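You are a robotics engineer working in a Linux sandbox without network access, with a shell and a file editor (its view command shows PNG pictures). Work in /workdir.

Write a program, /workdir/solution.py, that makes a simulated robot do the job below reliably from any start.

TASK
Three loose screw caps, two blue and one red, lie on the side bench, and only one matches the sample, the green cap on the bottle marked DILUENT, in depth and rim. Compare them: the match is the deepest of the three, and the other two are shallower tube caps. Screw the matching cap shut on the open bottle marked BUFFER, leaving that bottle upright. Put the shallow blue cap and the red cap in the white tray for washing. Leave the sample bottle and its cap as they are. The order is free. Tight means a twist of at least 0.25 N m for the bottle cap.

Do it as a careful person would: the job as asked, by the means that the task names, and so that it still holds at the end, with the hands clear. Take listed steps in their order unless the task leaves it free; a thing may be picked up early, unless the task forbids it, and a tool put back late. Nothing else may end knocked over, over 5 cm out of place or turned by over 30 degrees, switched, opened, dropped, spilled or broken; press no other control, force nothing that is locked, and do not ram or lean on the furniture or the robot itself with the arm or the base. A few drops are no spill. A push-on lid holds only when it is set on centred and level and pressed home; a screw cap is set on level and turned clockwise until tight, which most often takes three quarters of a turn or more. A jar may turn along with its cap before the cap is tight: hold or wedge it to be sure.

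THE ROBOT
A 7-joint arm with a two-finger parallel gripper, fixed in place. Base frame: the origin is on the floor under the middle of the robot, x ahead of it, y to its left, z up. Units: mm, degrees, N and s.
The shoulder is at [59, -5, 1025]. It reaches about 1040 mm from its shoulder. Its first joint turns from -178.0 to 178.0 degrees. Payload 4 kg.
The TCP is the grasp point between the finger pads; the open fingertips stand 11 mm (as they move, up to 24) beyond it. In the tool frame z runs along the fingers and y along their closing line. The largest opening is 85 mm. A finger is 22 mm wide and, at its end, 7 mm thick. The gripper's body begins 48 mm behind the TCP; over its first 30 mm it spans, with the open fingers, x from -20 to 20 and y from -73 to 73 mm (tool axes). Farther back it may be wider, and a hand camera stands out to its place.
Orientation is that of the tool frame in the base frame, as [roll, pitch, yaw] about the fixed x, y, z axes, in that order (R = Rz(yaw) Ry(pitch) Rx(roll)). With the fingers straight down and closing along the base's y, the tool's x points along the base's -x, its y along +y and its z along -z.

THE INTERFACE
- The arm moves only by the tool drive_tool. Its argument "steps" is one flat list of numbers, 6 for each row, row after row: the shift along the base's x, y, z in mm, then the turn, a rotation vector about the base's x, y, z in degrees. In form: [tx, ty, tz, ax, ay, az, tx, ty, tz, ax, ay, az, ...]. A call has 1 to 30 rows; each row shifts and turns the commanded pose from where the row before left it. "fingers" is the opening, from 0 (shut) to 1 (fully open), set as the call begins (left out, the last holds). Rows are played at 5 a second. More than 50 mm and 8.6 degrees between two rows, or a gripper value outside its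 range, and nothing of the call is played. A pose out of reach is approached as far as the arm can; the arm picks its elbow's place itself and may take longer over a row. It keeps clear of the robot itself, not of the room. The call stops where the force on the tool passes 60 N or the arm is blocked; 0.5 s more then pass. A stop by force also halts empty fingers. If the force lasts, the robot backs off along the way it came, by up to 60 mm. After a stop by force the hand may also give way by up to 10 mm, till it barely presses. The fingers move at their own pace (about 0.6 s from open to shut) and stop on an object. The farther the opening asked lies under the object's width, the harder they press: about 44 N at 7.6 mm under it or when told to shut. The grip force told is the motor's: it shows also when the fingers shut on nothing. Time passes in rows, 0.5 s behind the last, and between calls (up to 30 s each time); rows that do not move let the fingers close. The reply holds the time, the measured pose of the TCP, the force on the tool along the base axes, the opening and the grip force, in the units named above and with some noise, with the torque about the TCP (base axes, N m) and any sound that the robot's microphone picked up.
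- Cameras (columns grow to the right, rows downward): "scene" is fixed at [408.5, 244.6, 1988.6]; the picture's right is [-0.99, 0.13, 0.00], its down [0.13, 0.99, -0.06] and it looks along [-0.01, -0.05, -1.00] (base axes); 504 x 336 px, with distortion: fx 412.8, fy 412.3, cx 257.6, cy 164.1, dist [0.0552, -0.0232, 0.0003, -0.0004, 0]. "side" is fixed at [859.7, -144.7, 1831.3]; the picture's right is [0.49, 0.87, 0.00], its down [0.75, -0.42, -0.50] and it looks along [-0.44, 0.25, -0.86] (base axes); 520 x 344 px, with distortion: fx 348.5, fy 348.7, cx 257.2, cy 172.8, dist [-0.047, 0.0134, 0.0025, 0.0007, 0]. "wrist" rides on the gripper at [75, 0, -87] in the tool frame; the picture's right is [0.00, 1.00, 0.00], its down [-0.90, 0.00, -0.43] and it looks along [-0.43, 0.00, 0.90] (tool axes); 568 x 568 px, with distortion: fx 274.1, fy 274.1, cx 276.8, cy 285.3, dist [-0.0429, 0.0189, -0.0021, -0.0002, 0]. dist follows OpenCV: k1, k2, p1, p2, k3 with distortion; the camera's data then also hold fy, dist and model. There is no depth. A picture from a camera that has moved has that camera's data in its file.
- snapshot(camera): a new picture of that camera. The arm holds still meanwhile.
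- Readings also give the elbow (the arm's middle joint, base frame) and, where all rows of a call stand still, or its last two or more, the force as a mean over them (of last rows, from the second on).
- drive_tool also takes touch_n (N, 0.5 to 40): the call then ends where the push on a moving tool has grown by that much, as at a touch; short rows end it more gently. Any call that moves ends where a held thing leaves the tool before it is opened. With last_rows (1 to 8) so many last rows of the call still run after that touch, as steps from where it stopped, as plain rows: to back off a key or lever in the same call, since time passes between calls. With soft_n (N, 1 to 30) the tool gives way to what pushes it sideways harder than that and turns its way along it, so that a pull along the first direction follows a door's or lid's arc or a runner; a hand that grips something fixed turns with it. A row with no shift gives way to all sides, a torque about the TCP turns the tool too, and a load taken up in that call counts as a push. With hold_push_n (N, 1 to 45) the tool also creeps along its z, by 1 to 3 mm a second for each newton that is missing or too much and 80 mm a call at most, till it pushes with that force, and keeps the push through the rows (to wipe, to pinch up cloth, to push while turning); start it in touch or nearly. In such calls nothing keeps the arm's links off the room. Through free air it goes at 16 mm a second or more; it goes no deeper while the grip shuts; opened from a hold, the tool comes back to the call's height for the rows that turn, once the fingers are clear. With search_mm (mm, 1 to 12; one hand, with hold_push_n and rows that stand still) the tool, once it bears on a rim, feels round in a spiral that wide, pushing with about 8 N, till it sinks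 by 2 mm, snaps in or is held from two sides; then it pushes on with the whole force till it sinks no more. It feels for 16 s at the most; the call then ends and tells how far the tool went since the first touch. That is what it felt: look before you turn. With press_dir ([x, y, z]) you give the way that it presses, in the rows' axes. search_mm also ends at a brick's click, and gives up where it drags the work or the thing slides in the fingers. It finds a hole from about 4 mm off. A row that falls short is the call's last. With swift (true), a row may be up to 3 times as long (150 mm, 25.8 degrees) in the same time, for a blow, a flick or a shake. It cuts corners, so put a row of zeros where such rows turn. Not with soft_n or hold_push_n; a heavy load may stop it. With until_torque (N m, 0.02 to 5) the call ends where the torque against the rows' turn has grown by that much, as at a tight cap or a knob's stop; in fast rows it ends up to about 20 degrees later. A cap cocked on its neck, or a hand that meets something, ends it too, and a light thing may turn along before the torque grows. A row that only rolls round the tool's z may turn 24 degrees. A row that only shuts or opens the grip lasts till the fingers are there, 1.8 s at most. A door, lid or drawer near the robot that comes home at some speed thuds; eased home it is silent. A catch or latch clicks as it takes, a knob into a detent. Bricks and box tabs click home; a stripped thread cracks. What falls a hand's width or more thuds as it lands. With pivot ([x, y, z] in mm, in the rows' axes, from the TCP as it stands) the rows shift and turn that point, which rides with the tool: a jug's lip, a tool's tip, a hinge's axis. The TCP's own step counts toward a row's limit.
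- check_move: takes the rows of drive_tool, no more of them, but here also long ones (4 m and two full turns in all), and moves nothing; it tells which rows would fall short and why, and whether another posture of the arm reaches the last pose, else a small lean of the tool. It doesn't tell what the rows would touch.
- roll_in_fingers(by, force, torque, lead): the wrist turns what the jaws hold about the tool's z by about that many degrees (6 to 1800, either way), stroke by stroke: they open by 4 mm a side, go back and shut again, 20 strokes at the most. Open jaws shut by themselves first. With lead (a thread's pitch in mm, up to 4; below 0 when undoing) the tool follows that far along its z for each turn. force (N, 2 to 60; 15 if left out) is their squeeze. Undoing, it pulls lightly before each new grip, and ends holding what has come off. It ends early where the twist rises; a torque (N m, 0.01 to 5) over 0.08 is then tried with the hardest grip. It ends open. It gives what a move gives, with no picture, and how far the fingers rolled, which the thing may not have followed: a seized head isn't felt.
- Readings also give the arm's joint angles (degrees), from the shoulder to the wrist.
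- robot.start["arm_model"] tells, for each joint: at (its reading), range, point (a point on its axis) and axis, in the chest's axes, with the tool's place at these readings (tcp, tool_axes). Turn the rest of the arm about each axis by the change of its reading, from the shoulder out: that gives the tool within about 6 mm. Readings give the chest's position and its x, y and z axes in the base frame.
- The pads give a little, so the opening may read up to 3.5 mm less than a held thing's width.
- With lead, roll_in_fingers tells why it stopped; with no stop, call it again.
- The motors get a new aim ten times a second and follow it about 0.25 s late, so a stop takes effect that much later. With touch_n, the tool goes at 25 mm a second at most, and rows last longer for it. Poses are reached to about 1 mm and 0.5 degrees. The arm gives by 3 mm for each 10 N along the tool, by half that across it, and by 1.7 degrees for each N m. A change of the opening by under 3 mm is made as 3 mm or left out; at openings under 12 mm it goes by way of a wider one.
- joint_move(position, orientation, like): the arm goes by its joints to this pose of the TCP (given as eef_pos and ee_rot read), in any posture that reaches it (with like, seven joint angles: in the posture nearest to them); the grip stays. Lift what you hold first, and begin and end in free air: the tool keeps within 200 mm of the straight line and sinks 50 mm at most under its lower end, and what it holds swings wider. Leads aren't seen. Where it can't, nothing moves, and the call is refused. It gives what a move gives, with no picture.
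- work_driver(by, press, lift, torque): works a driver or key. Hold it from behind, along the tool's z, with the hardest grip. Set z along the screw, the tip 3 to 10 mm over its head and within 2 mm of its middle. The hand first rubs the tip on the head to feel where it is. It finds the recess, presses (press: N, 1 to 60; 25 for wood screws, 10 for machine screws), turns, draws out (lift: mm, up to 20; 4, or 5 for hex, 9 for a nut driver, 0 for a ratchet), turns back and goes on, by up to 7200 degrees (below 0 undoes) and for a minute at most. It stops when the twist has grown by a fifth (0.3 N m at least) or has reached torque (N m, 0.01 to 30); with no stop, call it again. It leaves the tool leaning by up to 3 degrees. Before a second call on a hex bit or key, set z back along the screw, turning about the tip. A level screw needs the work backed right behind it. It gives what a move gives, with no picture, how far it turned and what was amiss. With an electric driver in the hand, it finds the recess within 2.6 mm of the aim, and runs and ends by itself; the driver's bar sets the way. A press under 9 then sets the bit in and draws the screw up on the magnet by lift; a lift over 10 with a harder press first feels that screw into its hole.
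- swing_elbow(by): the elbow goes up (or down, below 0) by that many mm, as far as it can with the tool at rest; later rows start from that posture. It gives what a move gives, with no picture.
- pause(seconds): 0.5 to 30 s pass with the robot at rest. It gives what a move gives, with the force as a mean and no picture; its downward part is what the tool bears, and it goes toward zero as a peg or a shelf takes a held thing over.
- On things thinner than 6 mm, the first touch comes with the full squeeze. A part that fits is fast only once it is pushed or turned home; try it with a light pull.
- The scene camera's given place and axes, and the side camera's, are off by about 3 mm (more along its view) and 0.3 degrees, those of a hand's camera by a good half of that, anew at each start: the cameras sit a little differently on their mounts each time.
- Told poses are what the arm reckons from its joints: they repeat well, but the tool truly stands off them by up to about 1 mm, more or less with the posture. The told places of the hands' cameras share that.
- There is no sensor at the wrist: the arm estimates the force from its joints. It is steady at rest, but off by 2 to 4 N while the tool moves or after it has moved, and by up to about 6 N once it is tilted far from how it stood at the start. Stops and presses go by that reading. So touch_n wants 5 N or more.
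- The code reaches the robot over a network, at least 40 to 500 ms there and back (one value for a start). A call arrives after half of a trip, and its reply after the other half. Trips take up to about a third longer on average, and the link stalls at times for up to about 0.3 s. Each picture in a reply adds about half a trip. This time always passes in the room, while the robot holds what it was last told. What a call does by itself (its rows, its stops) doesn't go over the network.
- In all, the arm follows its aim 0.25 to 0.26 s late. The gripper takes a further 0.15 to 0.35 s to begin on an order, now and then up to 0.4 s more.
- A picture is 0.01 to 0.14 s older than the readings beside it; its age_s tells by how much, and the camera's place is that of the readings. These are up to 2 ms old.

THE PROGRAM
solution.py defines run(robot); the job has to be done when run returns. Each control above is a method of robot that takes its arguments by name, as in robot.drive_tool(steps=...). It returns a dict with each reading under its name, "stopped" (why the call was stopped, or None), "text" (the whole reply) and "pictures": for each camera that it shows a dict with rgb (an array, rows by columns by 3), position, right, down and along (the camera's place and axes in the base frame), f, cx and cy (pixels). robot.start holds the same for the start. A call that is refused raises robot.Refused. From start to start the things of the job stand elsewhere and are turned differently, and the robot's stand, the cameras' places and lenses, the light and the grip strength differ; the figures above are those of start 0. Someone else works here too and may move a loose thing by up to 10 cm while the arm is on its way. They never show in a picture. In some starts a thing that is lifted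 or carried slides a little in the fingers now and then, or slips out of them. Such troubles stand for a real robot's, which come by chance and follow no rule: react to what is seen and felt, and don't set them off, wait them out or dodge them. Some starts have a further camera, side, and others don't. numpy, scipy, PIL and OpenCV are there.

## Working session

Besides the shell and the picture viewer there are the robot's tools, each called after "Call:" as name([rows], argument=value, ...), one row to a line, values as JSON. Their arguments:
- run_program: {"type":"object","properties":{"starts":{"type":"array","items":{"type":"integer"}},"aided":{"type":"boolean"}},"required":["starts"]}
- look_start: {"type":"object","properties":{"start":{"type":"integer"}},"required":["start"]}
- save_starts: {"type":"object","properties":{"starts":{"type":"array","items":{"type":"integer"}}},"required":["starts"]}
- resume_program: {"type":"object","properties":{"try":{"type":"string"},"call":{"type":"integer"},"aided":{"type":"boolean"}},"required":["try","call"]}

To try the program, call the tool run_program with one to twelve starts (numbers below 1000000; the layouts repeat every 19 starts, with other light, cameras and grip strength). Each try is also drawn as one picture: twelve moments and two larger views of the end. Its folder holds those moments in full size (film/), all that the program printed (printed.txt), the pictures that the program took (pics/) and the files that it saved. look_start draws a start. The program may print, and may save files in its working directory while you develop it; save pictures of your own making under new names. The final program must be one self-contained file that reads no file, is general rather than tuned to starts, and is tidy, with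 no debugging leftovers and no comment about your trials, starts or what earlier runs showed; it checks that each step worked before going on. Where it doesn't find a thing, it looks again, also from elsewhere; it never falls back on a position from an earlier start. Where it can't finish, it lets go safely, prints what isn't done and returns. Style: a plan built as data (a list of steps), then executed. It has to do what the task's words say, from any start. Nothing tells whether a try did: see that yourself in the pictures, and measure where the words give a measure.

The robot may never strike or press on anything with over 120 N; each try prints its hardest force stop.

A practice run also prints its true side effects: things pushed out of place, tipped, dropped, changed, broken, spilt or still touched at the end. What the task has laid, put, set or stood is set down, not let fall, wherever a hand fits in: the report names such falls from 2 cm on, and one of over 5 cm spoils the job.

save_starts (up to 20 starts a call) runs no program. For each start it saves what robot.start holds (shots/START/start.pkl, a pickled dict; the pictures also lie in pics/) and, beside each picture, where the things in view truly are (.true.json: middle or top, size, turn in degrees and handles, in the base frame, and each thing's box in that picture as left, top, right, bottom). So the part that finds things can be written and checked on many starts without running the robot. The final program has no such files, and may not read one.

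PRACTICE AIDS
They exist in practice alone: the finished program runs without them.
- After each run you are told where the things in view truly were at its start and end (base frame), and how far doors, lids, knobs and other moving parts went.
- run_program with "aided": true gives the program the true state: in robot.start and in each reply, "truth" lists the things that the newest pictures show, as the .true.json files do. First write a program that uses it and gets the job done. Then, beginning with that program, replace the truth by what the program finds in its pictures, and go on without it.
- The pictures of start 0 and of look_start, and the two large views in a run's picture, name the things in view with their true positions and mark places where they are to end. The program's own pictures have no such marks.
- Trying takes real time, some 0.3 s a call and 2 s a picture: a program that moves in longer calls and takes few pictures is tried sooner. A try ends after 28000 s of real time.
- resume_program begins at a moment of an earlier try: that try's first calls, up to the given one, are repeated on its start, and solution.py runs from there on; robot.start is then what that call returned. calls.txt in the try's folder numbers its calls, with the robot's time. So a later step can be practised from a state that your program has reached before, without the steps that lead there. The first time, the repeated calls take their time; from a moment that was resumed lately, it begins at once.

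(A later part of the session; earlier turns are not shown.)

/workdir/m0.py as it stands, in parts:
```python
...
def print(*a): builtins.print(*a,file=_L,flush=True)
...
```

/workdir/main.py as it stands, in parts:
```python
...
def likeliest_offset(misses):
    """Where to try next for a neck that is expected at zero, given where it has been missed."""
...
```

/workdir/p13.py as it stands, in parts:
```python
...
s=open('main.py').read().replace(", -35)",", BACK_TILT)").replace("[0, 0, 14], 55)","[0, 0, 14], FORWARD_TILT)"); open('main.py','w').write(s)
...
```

```bash
cd /workdir && sed -n 420,860p main.py
```

```text
            share = (values[last] - half) / (values[last] - values[last + 1])
            outline.append(pixels[last] + share * (pixels[last + 1] - pixels[last]))
    return np.reshape(outline, (-1, 2))


def collar_outline(view, xy, height):
    """Pixels along the middle of the open bottle's blue collar, which is expected round xy."""
    outline = []
    for pixels, values in view.spokes("blue", xy, height, COLLAR_RADIUS + np.arange(-6, 6.1, 0.25)):
        peak, base = values.max(), max(values[0], values[-1])
        if peak - base > 18 and base < 0.55 * peak:
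            outline.append(np.average(pixels, axis=0, weights=np.maximum(values - (peak + base) / 2, 0)))
    return np.reshape(outline, (-1, 2))


def lies_open(view, xy, top):
    """A cap that lies open side up shows a ring that is darker than both its middle and its rim."""
    rings = np.array([[[*xy + radius * unit(angle), top] for angle in range(0, 360, 10)] for radius in range(18)])
    light = np.median(cv2.remap(view.light, view.project(rings).astype(np.float32), None, cv2.INTER_LINEAR), axis=1)
    return min(light[:4].mean(), light[14:].max()) - light[8:15].min() > 0.1


def edge_pose(views, colour, xy, bench):
    """The place of a cap near xy and, if it stands on its edge, the direction of its axis."""
    grid = Grid(xy, 35, 0.5)
    shown = np.min([view.plan(view.colour(colour), grid, bench + TUBE_CAP_RADIUS) for view in views], axis=0) > DISC[0]
    for blob in cv2.findContours(shown.astype(np.uint8), cv2.RETR_EXTERNAL, cv2.CHAIN_APPROX_SIMPLE)[0]:
        middle, size, angle = cv2.minAreaRect(blob)
        if 9 < min(size) * grid.cell < 25 and 30 < max(size) * grid.cell < 42:
            return grid.xy(middle), angle + 90 * (size[1] < size[0])
    return xy, None


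def held_offset(view, colour, top, radius, depth, known_ahead=None):
    """How far the cap between the fingers sits ahead of their middle and above `top`, judged by
    where its edges show most sharply; None if they don't show. With known_ahead, the far edge,
    which merges with the collar once the cap is on the bottle, is left out."""
    tinted = np.clip(cv2.GaussianBlur(view.colour(colour) / np.exp(view.light), (0, 0), 1.2) / 0.15, 0, 1)
    slope = cv2.Sobel(cv2.GaussianBlur(np.log(view.rgb + np.float32(20)), (0, 0), 1.0), -1, 0, 1)
    sharp = np.sqrt(np.linalg.norm(slope, axis=2))
    arc = radius * view.rotation.apply([[*unit(angle), 0] for angle in range(-45, 46, 5)])
    edges, aheads = [(-arc, -5), (arc - [0, 0, depth - 0.3], 5)], np.arange(-6, 6.1, 0.25)
    if known_ahead is not None:
        edges, aheads = edges[:1], [known_ahead]
    ahead, up = np.reshape(np.meshgrid(aheads, np.arange(-6, 34, 0.25)), (2, -1, 1, 1))
    middles = [*view.position[:2], top] + ahead * view.rotation.apply([1, 0, 0]) + up * [0, 0, 1]
    score = 1.0
    for edge, inward in edges:
        pixels = view.project(middles + edge).astype(np.float32)
        inside = cv2.remap(tinted, pixels + np.float32([0, inward]), None, cv2.INTER_LINEAR)
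        score *= np.abs((inside * cv2.remap(sharp, pixels, None, cv2.INTER_CUBIC)).mean(1)) ** (1 / len(edges))
    best = np.argmax(score * (1 - (ahead.ravel() / 12) ** 2))
    return (ahead.item(best), up.item(best)) if score[best] > 0.4 else None


def outline_misfit(view, pixels, xy, top, radius, skirt):
    """How far each pixel's ray passes from an upright cylinder that hangs `skirt` below `top`."""
    upper = view.hit(pixels, top)
    along = view.hit(pixels, top - skirt) - upper
    share = np.clip(((xy - upper) * along).sum(1) / np.maximum((along ** 2).sum(1), 1e-9), 0, 1)
    return np.linalg.norm(upper + share[:, None] * along - xy, axis=1) - radius


def centre_of(view, trace, xy, top, radius, skirt=0.0):
    """Fits a round thing of known size to the outline that trace(xy) gives; None if it isn't there."""
    for least in (15, 20, 28):
        pixels = trace(xy)
        if len(pixels) < least:
            return None
        fit = least_squares(lambda at: outline_misfit(view, pixels, at, top, radius, skirt), xy,
                            loss="soft_l1", f_scale=0.4)
        xy = fit.x
    return xy if np.median(np.abs(fit.fun)) < 1.5 else None


def find_tray(views, height, middle, half, cell, angles):
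    """The best fit of the tray's rim, a thin bright rectangle, as (score, xy, angle). In a single
    view the bench may outshine the rim, so there it is only compared with the inner walls."""
    grid = Grid(middle, half, cell)
    total, count = grid.zeros(), grid.zeros()
    for view in views:
        seen = view.plan(view.mask, grid, height).astype(np.float32)
        light = view.plan(view.light, grid, height)
        total += seen * (light - masked_blur(light, seen, 8 / cell))
        count += seen
    mean = cv2.GaussianBlur(total / np.maximum(count, 1), (0, 0), 0.8 / cell)

    def shifted(image, offset):
        return cv2.warpAffine(image, np.column_stack([np.eye(2), -offset / cell]), grid.shape)

    def sides(image, across, length, apart):
        def smear(source, span):
            return cv2.blur(source, tuple(int(n) | 1 for n in across[::-1] * span / cell))

        line = smear(image, 14)
        for outward in (across, -across):
            beside = shifted(line, -4 * outward)
            if len(views) > 1:
                beside = np.maximum(beside, shifted(line, 4 * outward))
            yield shifted(smear(np.tanh((line - beside) / 0.05), length - 20), outward * apart / 2)

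    fits = []
    for angle in angles:
        turn = cv2.getRotationMatrix2D((grid.shape[0] / 2,) * 2, float(angle), 1)
        image = cv2.warpAffine(mean, turn, grid.shape)
        four = np.array([*sides(image, np.array([1, 0]), TRAY_WIDTH, TRAY_LENGTH),
                         *sides(image, np.array([0, 1]), TRAY_LENGTH, TRAY_WIDTH)])
        _, score, _, at = cv2.minMaxLoc((four.mean(0) + four.min(0)) / 2)
        fits.append((score, grid.xy(cv2.invertAffineTransform(turn) @ [*at, 1]), float(angle)))
    return max(fits, key=lambda fit: fit[0])


def find_relief(views, bench, middle, half):
    """Points (x, y, z) above the bench at which the fine detail of the views agrees."""
    grid, heights = Grid(middle, half, 3.0), bench + np.arange(-10, 270, 5.0)
    total, squares, count = np.zeros((3, len(heights), *grid.shape), np.float32)
    for view in views:
        light, valid = view.light, view.valid
        detail = masked_blur(light, valid, 1) - masked_blur(light, valid, 3)
        detail /= np.sqrt(masked_blur(detail ** 2, valid, 4) + 0.012 ** 2)
        valid = cv2.erode(valid, np.ones((7, 7)))
        for level, height in enumerate(heights):
            values = view.plan(detail * valid, grid, height)
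            total[level] += values
            squares[level] += values ** 2
            count[level] += view.plan(valid, grid, height)
    scores = [cv2.blur((t ** 2 - s) / (n * (n - 1) + 3) * (n > 2.5), (5, 5)) for t, s, n in zip(total, squares, count)]
    tops = heights[np.argmax(scores, axis=0)]
    rows, columns = np.nonzero((np.max(scores, axis=0) > 0.25) & (tops > bench + 8))
    return np.column_stack([grid.xy(np.column_stack([columns, rows])), tops[rows, columns]])


# ---------------------------------------------------------------------------------- keeping clear

def disc_points(xy, radius, top):
    offsets = np.mgrid[-radius:radius:3.0, -radius:radius:3.0].reshape(2, -1).T
    offsets = offsets[np.linalg.norm(offsets, axis=1) <= radius]
    return np.column_stack([xy + offsets, np.full(len(offsets), top)])


def crowding(gaps):
    """A cost that grows steeply as points come nearer than 25 mm."""
    return float((np.clip(1 - gaps / 25, 0, 1) ** 4).sum())


def hand_crowding(obstacles, position, yaw, opening, tilt=0):
    """The cost of having the hand at a position among the obstacles' tops."""
    boxes = [(-11, 11, opening / 2 + 14, -23),      # back, front, half width, height over the TCP
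             (-18, 18, opening / 2 + 30, 18),
             (-20, 20, 73, 60),
             (-55, 98, 20, 85),
             (-40, 40, 40, 95),
             (0, 78, 48, 145),
             (-48, 48, 48, 145)]
    x, y, z = Rotation.from_euler("ZY", [yaw, -tilt], degrees=True).inv().apply(obstacles - position).T
    gaps = [np.linalg.norm(np.maximum([np.maximum(back - x, x - front), np.abs(y) - half, height - z], 0), axis=0)
            for back, front, half, height in boxes]
    return crowding(np.min(gaps, axis=0))


def path_crowding(obstacles, start, end):
    """The cost of carrying the bottle low from start to end."""
    offsets, way = obstacles[:, :2] - start, end - start
    share = np.clip(offsets @ way / (way @ way), 0, 1)
    return crowding(np.linalg.norm(offsets - share[:, None] * way, axis=1) - BOTTLE_RADIUS - 5)


def likeliest_offset(misses):
    """Where to try next for a neck that is expected at zero, given where it has been missed."""
    offsets = np.dstack(np.mgrid[-5:5.1:0.25, -5:5.1:0.25])
    chance = (1 + (offsets ** 2).sum(2) / 6) ** -4
    for miss in misses:
        chance *= np.clip(np.linalg.norm(offsets - miss, axis=2) / NECK_PLAY, 0.3, 1) ** 4
    return offsets.reshape(-1, 2)[cv2.GaussianBlur(chance, (0, 0), 2.5).argmax()]


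# ---------------------------------------------------------------------------------- the job

SET_DOWN = ("bench", "tray", "bottle")


@dataclass(eq=False)
class Cap:
    colour: str
    xy: np.ndarray = None
    top: float = None
    radius: float = TUBE_CAP_RADIUS
    skirt: float = 3.0              # how much of its side is bright enough to show its colour
    depth: float = TUBE_CAP_DEPTH
    place: str = "unknown"          # or "hand", or one of SET_DOWN
    open_up: bool = False           # it lay open side up when it was last picked up
    axis: float = None              # the direction of its axis while it stands on its edge
    fell: bool = False              # it has left the fingers and not been set down since


@dataclass
class Tray:
    xy: np.ndarray
    angle: float

    def holds(self, xy):
        along, across = (xy - self.xy) @ unit(self.angle), (xy - self.xy) @ unit(self.angle + 90)
        return abs(along) < TRAY_LENGTH / 2 and abs(across) < TRAY_WIDTH / 2

    def rim_points(self, top):
        along, across = TRAY_LENGTH / 2 * unit(self.angle), TRAY_WIDTH / 2 * unit(self.angle + 90)
        corners = self.xy + [along + across, along - across, -along - across, across - along]
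        return np.vstack([np.linspace([*corners[side - 1], top], [*corners[side], top], 40) for side in range(4)])


class Job:
    """What is known of the bench, and the steps that change it."""

    def __init__(self, robot):
        self.robot, self.arm = robot, Arm(robot)
        self.caps = {"red": Cap("red"), "shallow": Cap("blue"), "matching": Cap("blue")}
        self.tray = self.bottle = self.sample = None
        self.bottle_home = None                 # where the bottle stood before it was handled
        self.bench = USUAL_BENCH_HEIGHT         # as the camera sees it
        self.felt_above_seen = 0.0
        self.mount = np.zeros(6)
        self.relief = np.zeros((0, 3))
        self.standing_places = []               # known to be on the bench
        self.held = self.grip_height = self.picked_at = None
        self.sweeps = 0
        self.calibrated = self.compared = self.tight = False

        scene = robot.start["pictures"]["scene"]
        eye, along = np.array(scene["position"]), np.array(scene["along"])
        self.middle = (eye + along * (self.bench - eye[2]) / along[2])[:2]

    # ------------------------------------------------------------------ getting about

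    def felt(self, height):
        """The arm's height for a height over the bench."""
        return self.bench + self.felt_above_seen + height

    def travel(self, xy, spin):
        self.arm.rise_to(self.felt(TRAVEL_HEIGHT))
        self.arm.go([*xy, self.felt(TRAVEL_HEIGHT)], spin)
        self.check_grip()

    def look(self):
        view = View(self.robot.snapshot(camera="wrist")["pictures"]["wrist"], self.arm)
        view.remount(self.mount)
        return view

    def look_from_side(self, xy, spin, aside=50):
        """Looks down on a place with the fingers, and what they hold, out of the way."""
        self.travel(xy - aside * unit(self.arm.bearing(xy) + spin), spin)
        return self.look()

    def obstacles(self, near, leave_out=None):
        """Tops of what stands near a place; the relief knows the furniture, the rest is tracked."""
        discs = [(cap.xy, 18, cap.top) for cap in self.caps.values() if cap.place in ("bench", "tray")]
        for xy in (self.bottle, self.sample):
            if xy is not None:
                discs += [(xy, BOTTLE_RADIUS, self.bench + SHOULDER_HEIGHT), (xy, 18, self.bench + CAPPED_HEIGHT)]
        tops = [disc_points(*disc) for disc in discs if leave_out is None or distance(disc[0], leave_out) > 5]
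        if self.tray:
            tops.append(self.tray.rim_points(self.bench + TRAY_HEIGHT))
        points = np.vstack([self.relief, *tops])
        return points[np.linalg.norm(points[:, :2] - near, axis=1) < 350]

    def freest_spin(self, position, opening, sweep=0):
        """The spin at which the hand has most room, also while it turns clockwise by `sweep`."""
        obstacles, bearing = self.obstacles(position[:2], position), self.arm.bearing(position)

        def cost(spin):
            return 0.001 * abs(spin) + max(hand_crowding(obstacles, position, bearing + spin - turn, opening)
                                           for turn in range(0, sweep + 1, 9))

        return min(range(sweep - SPIN_LIMIT, SPIN_LIMIT + 1, 10), key=cost)

    def bench_places(self, nearest, farthest):
        """Places between two radii that lie among those where things stood."""
        area = cv2.convexHull(np.float32(self.standing_places))
        places = [self.arm.foot + radius * unit(bearing)
                  for radius in np.arange(farthest, nearest, -20) for bearing in range(-30, LAST_BEARING, 2)]
        places = [xy for xy in places if cv2.pointPolygonTest(area, tuple(map(float, xy)), True) > -10]
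        if not places:
            raise Trouble("no place on the bench is known within reach")
        return places

    # ------------------------------------------------------------------ finding things

    def sweep(self):
        """Views of the whole bench: looking along it, then outward. No two sweeps running are alike."""
        arm, views = self.arm, []
        along, spread = ((90, 50), (-90, 50), (90, 65), (-90, 65))[self.sweeps % 4]
        right, left = arm.bearing(self.middle) - spread, min(arm.bearing(self.middle) + spread, LAST_BEARING)
        stations = [(bearing, along, *((440, 345, 8), (520, 335, 16))[index % 2])
                    for index, bearing in enumerate(np.linspace(right, left, 14))]
        stations += [(bearing, 0, 540, 335, 24) for bearing in np.linspace(left - 5, right + 12, 6)]
        arm.rise_to(self.felt(TRAVEL_HEIGHT))
        if arm.bearing(arm.position) > FREE_BEARING:
            arm.go([*arm.foot + arm.radius(arm.position) * unit(FREE_BEARING - 2), arm.position[2]])
        arm.rise_to(self.bench + 335)
        if not self.sweeps:
            arm.untwist([*arm.foot + 440 * unit(arm.bearing(arm.position)), self.bench + 345], along, 8)
        self.sweeps += 1
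        for bearing, spin, radius, height, lean in stations:
            arm.go([*arm.foot + radius * unit(bearing), self.bench + height], spin, lean)
            views.append(self.look())
        return views

    def survey(self):
        """Finds everything anew."""
        views = self.sweep()
        for cap in self.caps.values():
            if cap.place in SET_DOWN:
                xy = spot_near(views, cap) if self.compared else None
                cap.xy, cap.place = (cap.xy, "unknown") if xy is None else (xy, cap.place)
        found = self.find_caps(views, "red") + self.find_caps(views, "blue")
        close_views = self.look_closer(found)
        self.measure_caps([cap for cap in found if cap.axis is None], views + close_views)
        self.find_vessels(views)
        for cap in self.caps.values():
            if cap.place in ("bench", "tray") and self.tray:
                cap.place = "tray" if self.tray.holds(cap.xy) and not cap.fell else "bench"
        self.map_furniture(views)

    def find_caps(self, views, colour):
        """Places the lost caps of a colour roughly; returns those that were found."""
        caps = [cap for cap in self.caps.values() if cap.colour == colour]
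        lost = [cap for cap in caps if cap.place == "unknown"]
        if not lost:
            return ()
        known = [(cap.xy, cap.top - 2) for cap in caps if cap.place in SET_DOWN]
        spots = find_spots(views, colour, DISC, self.bench + np.arange(12, 140, 20), self.middle, 600,
                           len(lost) + 1, least_score=0.8, known=known)
        spots = [spot for spot in spots if self.arm.radius(spot[0]) < CAP_REACH][:len(lost)]
        order = min(itertools.permutations(lost, len(spots)),
                    key=lambda order: sum(distance(cap.xy, xy) for cap, (xy, _) in zip(order, spots)
                                          if cap.xy is not None))
        for cap, (xy, height) in zip(order, spots):
            cap.xy, cap.top, cap.place = xy, height + 2, "bench"
        return order

    def look_closer(self, caps):
        """Views of each cap from two opposite sides. They show whether a fallen one stands on its edge."""
        views = []
        for index, cap in enumerate(caps):
            for spin in ((90, -90), (-90, 90))[index % 2]:
                views.append(self.look_from_side(cap.xy, spin, 50 if self.held or cap.top > self.bench + 60 else 0))
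                if spot_near(views[-1:], cap) is None:
                    cap.place = "unknown"
                    raise Trouble(f"a {cap.colour} cap is no longer where it was seen")
            if self.compared:
                cap.xy, cap.axis = edge_pose(views[-2:], cap.colour, cap.xy, self.bench)
            if cap.axis is not None:
                cap.top = self.bench + cap.depth
        return views

    def measure_caps(self, caps, views):
        """Fits the caps' places, tops and radii to the views; the first time, also the camera's mount."""
        if not caps:
            return
        first = np.concatenate([self.mount] + [[*cap.xy, cap.top, cap.radius, cap.skirt] for cap in caps])
        firmness = np.array([0.35, 0.35, 1.5, 3.5, 3.5, 3.5]) * (100 if self.calibrated else 1)

        def misfit(values):
            errors = [(values[:6] - self.mount) * firmness, 0.3 * (values[10::5] - 3)]
            for view, outlines in zip(views, traces):
                view.remount(values)
                for pixels, cap in zip(outlines, values[6:].reshape(-1, 5)):
                    if len(pixels) >= 35:
                        nearness = 250 / np.linalg.norm(view.eye - cap[:3])
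                        errors.append(nearness * outline_misfit(view, pixels, cap[:2], *cap[2:]))
            return np.concatenate(errors)

        fit = first
        for _ in range(2):
            traces = [[cap_outline(view, cap.colour, values[:2], values[2] - 2)
                       for cap, values in zip(caps, fit[6:].reshape(-1, 5))] for view in views]
            fit = least_squares(misfit, fit, loss="soft_l1", f_scale=0.4).x
            misfit(fit)
        self.mount = fit[:6]
        for cap, values in zip(caps, fit[6:].reshape(-1, 5)):
            cap.xy, (cap.top, cap.radius, cap.skirt) = values[:2], values[2:]
            if abs(cap.radius - TUBE_CAP_RADIUS) > 3:
                cap.place = "unknown"
                raise Trouble(f"a {cap.colour} thing is not of a cap's size")
        if not self.calibrated:
            self.bench = min(cap.top for cap in caps) - TUBE_CAP_DEPTH
            self.calibrated = len(caps) == len(self.caps)

    def find_vessels(self, views):
        """Finds the tray, the sample bottle by its green cap and the other by its collar or its cap."""
        height = self.bench + TRAY_HEIGHT
        _, xy, angle = find_tray(views, height, self.middle, 600, 1.5, np.arange(0, 180, 2.0))
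        score, xy, angle = find_tray(views, height, xy, 110, 1.0, angle + np.arange(-3, 3.1, 0.5))
        self.tray = Tray(xy, angle) if score > 0.5 else None

        spots = find_spots(views, "green", DISC, [self.bench + CAPPED_HEIGHT - 4], self.middle, 600)
        self.sample = spots[0][0] if spots else None

        cap = self.caps["matching"]
        if cap.place != "bottle":
            spots = find_spots(views, "blue", RING, [self.bench + COLLAR_HEIGHT], self.middle, 600)
            self.bottle = spots[0][0] if spots else None
            if not spots and cap.place == "bench" and cap.top > self.bench + SHOULDER_HEIGHT:
                cap.top, cap.place = self.bench + CAPPED_HEIGHT, "bottle"
        if cap.place == "bottle":
            self.bottle = cap.xy
        else:
            self.tight = False

    def map_furniture(self, views):
        """Keeps the relief of all that the job doesn't move."""
        movable = [(cap.xy, 28) for cap in self.caps.values() if cap.place in ("bench", "tray")]
        if self.bottle is not None:
            movable.append((self.bottle, BOTTLE_RADIUS + 12))
        self.relief = find_relief(views, self.bench, self.middle, 520)
        for xy, radius in movable:
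            self.relief = self.relief[np.linalg.norm(self.relief[:, :2] - xy, axis=1) > radius]
        if not self.compared:
            self.standing_places += [xy for xy, _ in movable] + ([self.tray.xy] if self.tray else [])

    def sight_cap(self, view, cap):
        """Where a view shows a cap, which has to be near its known place."""
        xy = spot_near([view], cap)
        if xy is not None:
            xy = centre_of(view, lambda at: cap_outline(view, cap.colour, at, cap.top - 2),
                           xy, cap.top, cap.radius, cap.skirt)
        if xy is None:
            raise Trouble(f"a {cap.colour} cap is not where it should be")
        return xy

    def sight_collar(self, view):
        height = self.bench + COLLAR_HEIGHT
        xy = centre_of(view, lambda at: collar_outline(view, at, height), self.bottle, height, COLLAR_RADIUS)
        if xy is None:
            raise Trouble("the open bottle is not where it should be")
        return xy

    def sight_bottle(self):
        """Finds the bottle's axis from two opposite sides, so that the camera's errors cancel."""
        if self.bottle is None:
            raise Trouble("the bottle was not found")
        cap, seen = self.caps["matching"], []
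```

```bash
cd /workdir && sed -n 860,1300p main.py; cat spy.py
```

```text
        cap, seen = self.caps["matching"], []
        for spin in (-90, 90):
            view = self.look_from_side(self.bottle, spin)
            seen.append(self.sight_cap(view, cap) if cap.place == "bottle" else self.sight_collar(view))
        if distance(*seen) > 7:
            raise Trouble("two looks disagree on where the bottle is")
        self.note_bottle(np.mean(seen, axis=0))

    def note_bottle(self, xy):
        self.bottle = xy
        if self.caps["matching"].place == "bottle":
            self.caps["matching"].xy = xy

    def compare_caps(self):
        """The caps stand on one bench, so the deepest is the one with the highest top."""
        if any(cap.place == "unknown" for cap in self.caps.values()):
            raise Trouble("not all three caps were found")
        shallow, deep = sorted((self.caps["shallow"], self.caps["matching"]), key=lambda cap: cap.top)
        if not all(1.8 < deep.top - other.top < 8 for other in (shallow, self.caps["red"])):
            self.calibrated = False
            raise Trouble("the caps' depths are not clear")
        deep.depth = BOTTLE_CAP_DEPTH
        self.caps.update(shallow=shallow, matching=deep)
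        self.bench = float(np.mean([cap.top - cap.depth for cap in self.caps.values()]))
        self.compared = True

    # ------------------------------------------------------------------ handling caps

    def check_grip(self):
        """Notes a cap that has left the fingers."""
        if self.held and not 29 < self.arm.opening < 41:
            cap, self.held = self.held, None
            cap.xy, cap.place, cap.fell = self.arm.position[:2], "unknown", True
            raise Trouble(f"a {cap.colour} cap is not in the fingers")

    def grasp_pose(self, point, ahead):
        """TCP position and lean that bring the place `ahead` of the TCP on a point, as upright as
        the reach allows, with room to come down on it."""
        for lean in range(45):
            position = point - ahead * self.arm.orientation(point, 0, lean).apply([0, 0, 1])
            if self.arm.bends(position, lean) and self.arm.bends(position + [0, 0, 40], lean):
                return position, lean
        raise Trouble("a thing is out of reach")

    def pick_up(self, cap):
        """Takes a cap by its sides. One that stands on its edge is laid flat first."""
        if cap is self.held:
            return
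        if cap.place == "unknown":
            raise Trouble(f"a {cap.colour} cap was not found")
        if self.bottle is not None and distance(cap.xy, self.bottle) < 70:
            self.fetch_bottle()
        arm, support = self.arm, cap.top - cap.depth + self.felt_above_seen

        def pose():
            return self.grasp_pose(np.array([*cap.xy, support + 9]), 18)

        position, lean = pose()
        if cap.axis is None:
            spin = 0 if lean > 3 else self.freest_spin(position, CAP_OPENING)
        else:
            spin = (cap.axis - arm.bearing(cap.xy) + 90) % 180 - 90
        self.travel(cap.xy, spin)
        arm.set_opening(CAP_OPENING)
        for height in (65, 22):
            if cap.axis is None:
                view = self.look()
                cap.xy = self.sight_cap(view, cap)
                cap.open_up = lies_open(view, cap.xy, cap.top)
            position = pose()[0]
            arm.go(position + [0, 0, height], spin, lean, within=0.9 if height < 30 else 2.5, guarded=True)
        arm.go(position + [0, 0, 3], spin, lean, guarded=True)

        tips = tip_reach(CAP_OPENING)
        if not arm.feel_down(support + tips - 8) or arm.position[2] > support + tips + 7:
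            raise Trouble(f"the fingertips did not find the bench beside a {cap.colour} cap")
        if lean == 0 and abs(cap.top - cap.depth - self.bench) < 2:
            self.felt_above_seen = arm.position[2] - tips - self.bench
        support = arm.position[2] - tips
        arm.go([*position[:2], support + tips + 5.5], spin, lean, within=1.2)
        arm.set_opening(0)
        self.held, cap.place = cap, "hand"
        self.grip_height, self.picked_at = arm.position[2] - support, (arm.position, spin, lean)
        self.check_grip()
        arm.rise_to(self.felt(TRAVEL_HEIGHT))
        self.check_grip()
        if cap.axis is not None:
            self.tip_over([(0, cap.radius)])
            self.pick_up(cap)

    def sight_held(self, view, known_ahead=None):
        """How far the held cap sits ahead of the fingers' middle, and its rim below the TCP."""
        cap = self.held
        radius = BOTTLE_CAP_RADIUS if cap.depth == BOTTLE_CAP_DEPTH else TUBE_CAP_RADIUS
        top = view.position[2] - self.grip_height + cap.depth - self.felt_above_seen
        offset = held_offset(view, cap.colour, top, radius, cap.depth, known_ahead)
        if offset is None:
            raise Trouble(f"a {cap.colour} cap does not sit squarely in the fingers")
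        return offset[0], self.grip_height - offset[1]

    def let_go(self, opening, place):
        self.arm.set_opening(opening)
        self.held.place, self.held.fell, self.held = place, False, None

    def set_down(self, position, spin, lean=0):
        self.travel(position[:2], spin)
        self.arm.go(position + [0, 0, 12], spin, lean, guarded=True)
        self.arm.feel_down(position[2] - 8)
        self.let_go(CAP_OPENING, "bench")

    def put_back(self):
        """Sets a held cap down where it was picked up."""
        self.check_grip()
        if self.held:
            self.set_down(*self.picked_at)
            self.arm.rise_to(self.felt(TRAVEL_HEIGHT))

    def rocking_place(self):
        """A place and a spin at which the hand has room to tilt far to both sides."""
        arm, options = self.arm, []
        for xy in self.bench_places(400, UPRIGHT_REACH):
            obstacles, point = self.obstacles(xy)[::2], np.array([*xy, self.bench + 25])
            for spin in range(-120, 121, 15):
                if all(arm.bends(point, tilt, spin) for tilt in (BACK_TILT - 6, FORWARD_TILT + 6)):
                    room = max(hand_crowding(obstacles, point, arm.bearing(xy) + spin, CAP_OPENING, tilt)
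                               for tilt in np.linspace(BACK_TILT, FORWARD_TILT, 4))
                    options.append((room + 0.001 * distance(xy, arm.position), xy, spin))
        room, xy, spin = min(options, key=lambda option: option[0], default=(math.inf, None, None))
        if room > 3:
            raise Trouble("there is no room to turn the cap over")
        return xy, spin

    def tip_over(self, grips):
        """Gives the held cap a quarter turn for each grip (how far ahead, how high): it is gripped
        with the hand tilted one way and set down with the hand tilted the other."""
        arm, cap = self.arm, self.held
        xy, spin = self.rocking_place()
        self.set_down(np.array([*xy, self.felt(self.grip_height)]), spin)
        cap.top, forward = self.bench + cap.depth, unit(arm.bearing(xy) + spin)
        try:
            for ahead, height in grips:
                cap.xy, cap.place = xy + ahead * forward, "unknown"
                pads = np.array([*cap.xy, self.felt(height)])
                arm.rock(pads + [0, 0, 8], BACK_TILT)
                arm.rock(pads, BACK_TILT)
                arm.set_opening(0)
                if not 25 < arm.opening < 41:
                    raise Trouble("the tilted fingers missed the cap")
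                arm.rock(pads + [0, 0, 14], BACK_TILT)
                arm.rock(pads + [0, 0, 14], FORWARD_TILT)
                arm.feel_down(arm.position[2] - 30)
                arm.set_opening(CAP_OPENING)
        finally:
            arm.set_opening(CAP_OPENING)
            arm.rock(np.array([*cap.xy, self.felt(70)]), 0)
        cap.place, cap.axis = "bench", None

    def tray_slot(self):
        """A free half of the tray and a spin that keeps the fingers across it."""
        others = [cap.xy for cap in self.caps.values() if cap.place == "tray"]
        obstacles, options = self.obstacles(self.tray.xy), []
        obstacles = obstacles[obstacles[:, 2] > self.bench + TRAY_HEIGHT + 8]
        for side, half_turn in itertools.product((-24, 24), (0, 180)):
            xy = self.tray.xy + side * unit(self.tray.angle)
            yaw = self.tray.angle + half_turn
            spin = wrap(yaw - self.arm.bearing(xy))
            if abs(spin) <= SPIN_LIMIT:
                taken = sum(max(0.0, 45 - distance(xy, other)) for other in others)
                room = hand_crowding(obstacles, np.array([*xy, self.bench + 28]), yaw, 43)
                options.append((100 * taken + room + 0.001 * abs(spin), xy, spin))
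        return min(options, key=lambda option: option[0])[1:]

    def put_in_tray(self, name):
        arm, cap = self.arm, self.caps[name]
        if self.tray is None:
            raise Trouble("the tray was not found")
        self.pick_up(cap)

        _, spin = self.tray_slot()
        view = self.look_from_side(self.tray.xy, spin)
        score, xy, angle = find_tray([view], self.bench + TRAY_HEIGHT, self.tray.xy, 100, 1.0,
                                     self.tray.angle + np.arange(-6, 6.1))
        if score < 0.5 or distance(xy, self.tray.xy) > 12:
            raise Trouble("the tray is not where it was")
        self.tray = Tray(xy, angle)

        slot, spin = self.tray_slot()
        ahead, below = self.sight_held(view)
        xy = slot - ahead * unit(arm.bearing(slot) + spin)
        on_floor = self.felt(TRAY_FLOOR) + max(below, tip_reach(arm.opening))
        self.travel(xy, spin)
        arm.go([*xy, on_floor + TRAY_HEIGHT + 12], spin, guarded=True)
        arm.go([*xy, on_floor + 9], spin, guarded=True)
        self.check_grip()
        if not arm.feel_down(on_floor - 12) or arm.position[2] > on_floor + 8:
            raise Trouble("the cap did not come down on the tray's floor")
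        self.let_go(arm.opening + 7, "tray")

        cap.xy, cap.top = slot, self.bench + TRAY_FLOOR + cap.depth
        cap.xy = self.sight_cap(self.look_from_side(slot, spin), cap)

    # ------------------------------------------------------------------ the bottle

    def note_home(self):
        if self.bottle_home is None:
            self.bottle_home = self.bottle

    def carry_bottle(self, goal):
        """Carries the bottle by its neck, or its cap, just clear of the bench."""
        arm, start = self.arm, self.bottle
        neck = self.felt(127)
        lean = max(self.grasp_pose(np.array([*xy, neck]), 17)[1] for xy in (start, goal))

        def pose(xy, ahead=17):
            point = np.array([*xy, neck])
            return point - ahead * arm.orientation(point, 0, lean).apply([0, 0, 1])

        arm.set_opening(60)
        self.travel(pose(start, 60)[:2], 0)
        arm.go(pose(start, 60), 0, lean)
        arm.go(pose(start), 0, lean, within=1.2, guarded=True)
        arm.set_opening(0)
        try:
            if not 22 < arm.opening < 41:
                raise Trouble("the fingers did not close on the bottle's neck")
            arm.go(pose(start) + [0, 0, 10], 0, lean, step=2)
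            arm.go(pose(goal) + [0, 0, 10], 0, lean, step=8, guarded=True)
        finally:
            if arm.opening > 20:
                arm.feel_down(pose(goal)[2] - 8)
                arm.set_opening(60)
            arm.rise_to(self.felt(TRAVEL_HEIGHT))
        self.note_bottle(goal)
        self.sight_bottle()

    def fetch_bottle(self):
        """Brings the bottle to free bench within the upright hand's reach."""
        self.put_back()
        self.sight_bottle()
        obstacles = self.obstacles(self.bottle, self.bottle)

        def cost(xy):
            room = crowding(np.linalg.norm(obstacles[:, :2] - xy, axis=1) - 55)
            return path_crowding(obstacles, self.bottle, xy) + 0.2 * room + 0.02 * distance(xy, self.bottle)

        self.note_home()
        self.carry_bottle(min(self.bench_places(340, UPRIGHT_REACH - 25), key=cost))

    def return_bottle(self):
        self.sight_bottle()
        if distance(self.bottle, self.bottle_home) > 25:
            self.carry_bottle(self.bottle_home)
        self.bottle_home = None

    def reach_bottle(self):
        if self.bottle is None:
            raise Trouble("the bottle was not found")
        if self.arm.radius(self.bottle) > UPRIGHT_REACH:
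            self.fetch_bottle()

    def seat_cap(self):
        """Lowers the held cap over the neck, trying round about while it lands on the rim."""
        arm = self.arm
        view = self.look_from_side(self.bottle, SPIN_LIMIT)
        if distance(self.sight_collar(view), self.bottle) > 3.5:
            self.sight_bottle()
            view = self.look_from_side(self.bottle, SPIN_LIMIT)
        ahead, below = self.sight_held(view)
        yaw = arm.bearing(self.bottle) + SPIN_LIMIT
        aim, misses = self.bottle - (ahead + HELD_BIAS) * unit(yaw), []
        while len(misses) < 20:
            if below < tip_reach(arm.opening) - FINGER_ROOM:
                raise Trouble("the cap has slid too far up the fingers")
            clear = self.felt(RIM_HEIGHT + 10) + max(below, tip_reach(arm.opening))
            arm.rise_to(clear)
            arm.go([*aim + likeliest_offset(misses), clear], SPIN_LIMIT, within=0.6, guarded=True)
            touched = arm.feel_down(self.felt(SEAT_HEIGHT - 15) + below)
            self.check_grip()
            below = self.sight_held(self.look(), ahead)[1]
            over_seat = arm.position[2] - below - self.felt(SEAT_HEIGHT)
            if not touched or over_seat < -6:
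                raise Trouble("the cap did not meet the bottle's neck")
            if over_seat < (RIM_HEIGHT - SEAT_HEIGHT) / 2:
                return
            misses.append(arm.position[:2] - aim)
        raise Trouble("the cap did not go over the neck")

    def run_down(self, width):
        """Takes a fresh grip on the seated cap and turns it down the thread."""
        arm = self.arm
        arm.go([*self.bottle, self.felt(SEAT_HEIGHT) + self.grip_height], SPIN_LIMIT, within=0.7)
        arm.set_opening(0)
        for _ in range(4):
            if abs(arm.opening - width) > 1.4:
                raise Trouble("the fingers do not hold the cap squarely")
            arm.push(SEAT_FORCE)
            centring = (self.bottle - arm.position[:2]) / 18
            if arm.drive([[*centring, -THREAD_PITCH * 7.7 / 360, 0, 0, -7.7]] * 9):
                break
        arm.push(0)

    def screw_on(self):
        cap = self.caps["matching"]
        self.reach_bottle()
        self.sight_bottle()
        self.pick_up(cap)
        if cap.open_up:
            self.tip_over([(0, cap.depth - 1), (cap.depth - 1, BOTTLE_CAP_RADIUS)])
            self.pick_up(cap)
        if cap.open_up:
            raise Trouble("the cap still lies open side up")
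        self.seat_cap()
        self.note_home()
        width = self.arm.opening
        self.let_go(CAP_OPENING, "bottle")
        cap.xy, cap.top = self.bottle, self.bench + CAPPED_HEIGHT
        try:
            self.run_down(width)
        finally:
            self.arm.set_opening(FULL_OPENING)
            self.arm.rise_to(self.felt(TRAVEL_HEIGHT))

    def palm_stroke(self):
        """Twists the cap once under the palm. The push wedges the bottle against the bench, so that
        it turns along only once the cap is tight. Returns the twist, and whether the cap is down."""
        arm, on_cap = self.arm, self.felt(CAPPED_HEIGHT) - PALM_DEPTH
        self.sight_bottle()
        arm.set_opening(FULL_OPENING)
        spin = self.freest_spin(np.array([*self.bottle, on_cap]), FULL_OPENING, sweep=STROKE)
        self.travel(self.bottle, spin)
        idle = arm.twist()
        self.travel(self.bottle, spin)
        arm.go([*self.bottle, on_cap + 16], spin, within=1.0, guarded=True)
        if not arm.feel_down(on_cap - 6) or arm.position[2] > on_cap + 7:
            raise Trouble("the palm did not come down on a seated cap")
        try:
            arm.push(PRESS_FORCE)
            return arm.twist(PRESS_FORCE) - idle, arm.position[2] < on_cap + 2
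        finally:
            arm.push(0)
            arm.go([*arm.position[:2], on_cap + 16], step=10)
            arm.rise_to(self.felt(TRAVEL_HEIGHT))

    def tighten(self):
        self.reach_bottle()
        for _ in range(6):
            twist, down = self.palm_stroke()
            if down and twist >= TIGHT_TWIST:
                print(f"The cap took a twist of about {twist:.2f} N m.")
                self.tight = True
                return
        raise Trouble("the cap does not come down and tight")

    # ------------------------------------------------------------------ recovering

    def recover(self):
        """Frees the hand and looks over the whole bench again."""
        for action in (self.put_back, self.check_grip):
            with contextlib.suppress(Trouble):
                action()
        if not self.held and self.arm.opening < 25:
            self.arm.set_opening(43)
        self.survey()


# ---------------------------------------------------------------------------------- the plan

@dataclass
class Step:
    name: str
    action: Callable
    done: Callable
    ready: Callable = lambda job: job.compared


def placed(name, place):
    return lambda job: job.caps[name].place == place


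PLAN = [
    Step("compare the three caps", Job.compare_caps, done=lambda job: job.compared, ready=lambda job: True),
    Step("put the red cap in the tray", lambda job: job.put_in_tray("red"), done=placed("red", "tray")),
    Step("put the shallow cap in the tray", lambda job: job.put_in_tray("shallow"), done=placed("shallow", "tray")),
    Step("screw the matching cap on the bottle", Job.screw_on, done=placed("matching", "bottle")),
    Step("tighten the cap", Job.tighten, done=lambda job: job.tight, ready=placed("matching", "bottle")),
    Step("stand the bottle back in its place", Job.return_bottle, done=lambda job: job.bottle_home is None),
]


def attempt(job, name, action):
    try:
        action(job)
        return True
    except (Trouble, job.robot.Refused) as trouble:
        print(f"Trying to {name}: {trouble}.")
        return False


def look_over(job):
    return any(attempt(job, "look over the bench", Job.recover) for _ in range(3))


def run(robot):
    job = Job(robot)
    look_over(job)
    for _ in range(2):
        for step in PLAN:
            for _ in range(TRIES):
                if step.ready(job) and not step.done(job) and not attempt(job, step.name, step.action):
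                    look_over(job)
            attempt(job, "set the cap down", Job.put_back)
        look_over(job)
        undone = [step.name for step in PLAN if not step.done(job)]
        if not undone:
            break
    print("Not done: " + "; ".join(undone) + "." if undone else "Done.")


# ---- development wrapper
import pickle as _pk, sys as _sys, time as _time, traceback as _tb
_run=run
def run(robot):
    log=[]; jobs=[]
    init=Job.__init__
    def keep(self,r): init(self,r); jobs.append(self)
    Job.__init__=keep
    class Spy:
        start=robot.start; Refused=robot.Refused
        def __getattr__(s,name):
            def call(**k):
                f=_sys._getframe(1); st=[]
                while f and f.f_code.co_name!='run': st.append(f.f_code.co_name); f=f.f_back
                r=getattr(robot,name)(**k); j=jobs[0]
                know=dict(caps={n:(None if c.xy is None else np.round(c.xy,1).tolist(),c.top,c.radius,c.skirt,c.place) for n,c in j.caps.items()},bottle=j.bottle,tray=j.tray and (j.tray.xy,j.tray.angle),bench=j.bench,felt=j.felt_above_seen,mount=j.mount,grip=j.grip_height)
                log.append(dict(name=name,args=k,reply=dict(r),stack=st[::-1],know=know)); return r
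            return call
    try: _run(Spy())
    finally:
        import resource as _r
        _pk.dump((dict(robot.start),log),open('log.pkl','wb')); open('mem.txt','w').write(f'{_r.getrusage(_r.RUSAGE_SELF).ru_maxrss/1024:.0f} MB {_time.process_time():.0f} s')
```

```bash
cd /workdir && cat main.py spy.py > solution.py && python -c "
import solution as s
print(s.likeliest_offset([]))
m=[]
for i in range(8):
    o=s.likeliest_offset(m); print(o); m.append(o)
"; awk 'length>120' main.py | wc -l; python -m pyflakes main.py 2>&1 | head
```

```text
[0. 0.]
[0. 0.]
[-1.  0.]
[1. 0.]
[0.   1.25]
[ 0.   -1.25]
[-1.25 -1.25]
[1.25 1.25]
[-1.25  1.25]
0
python3.13: No module named pyflakes
```

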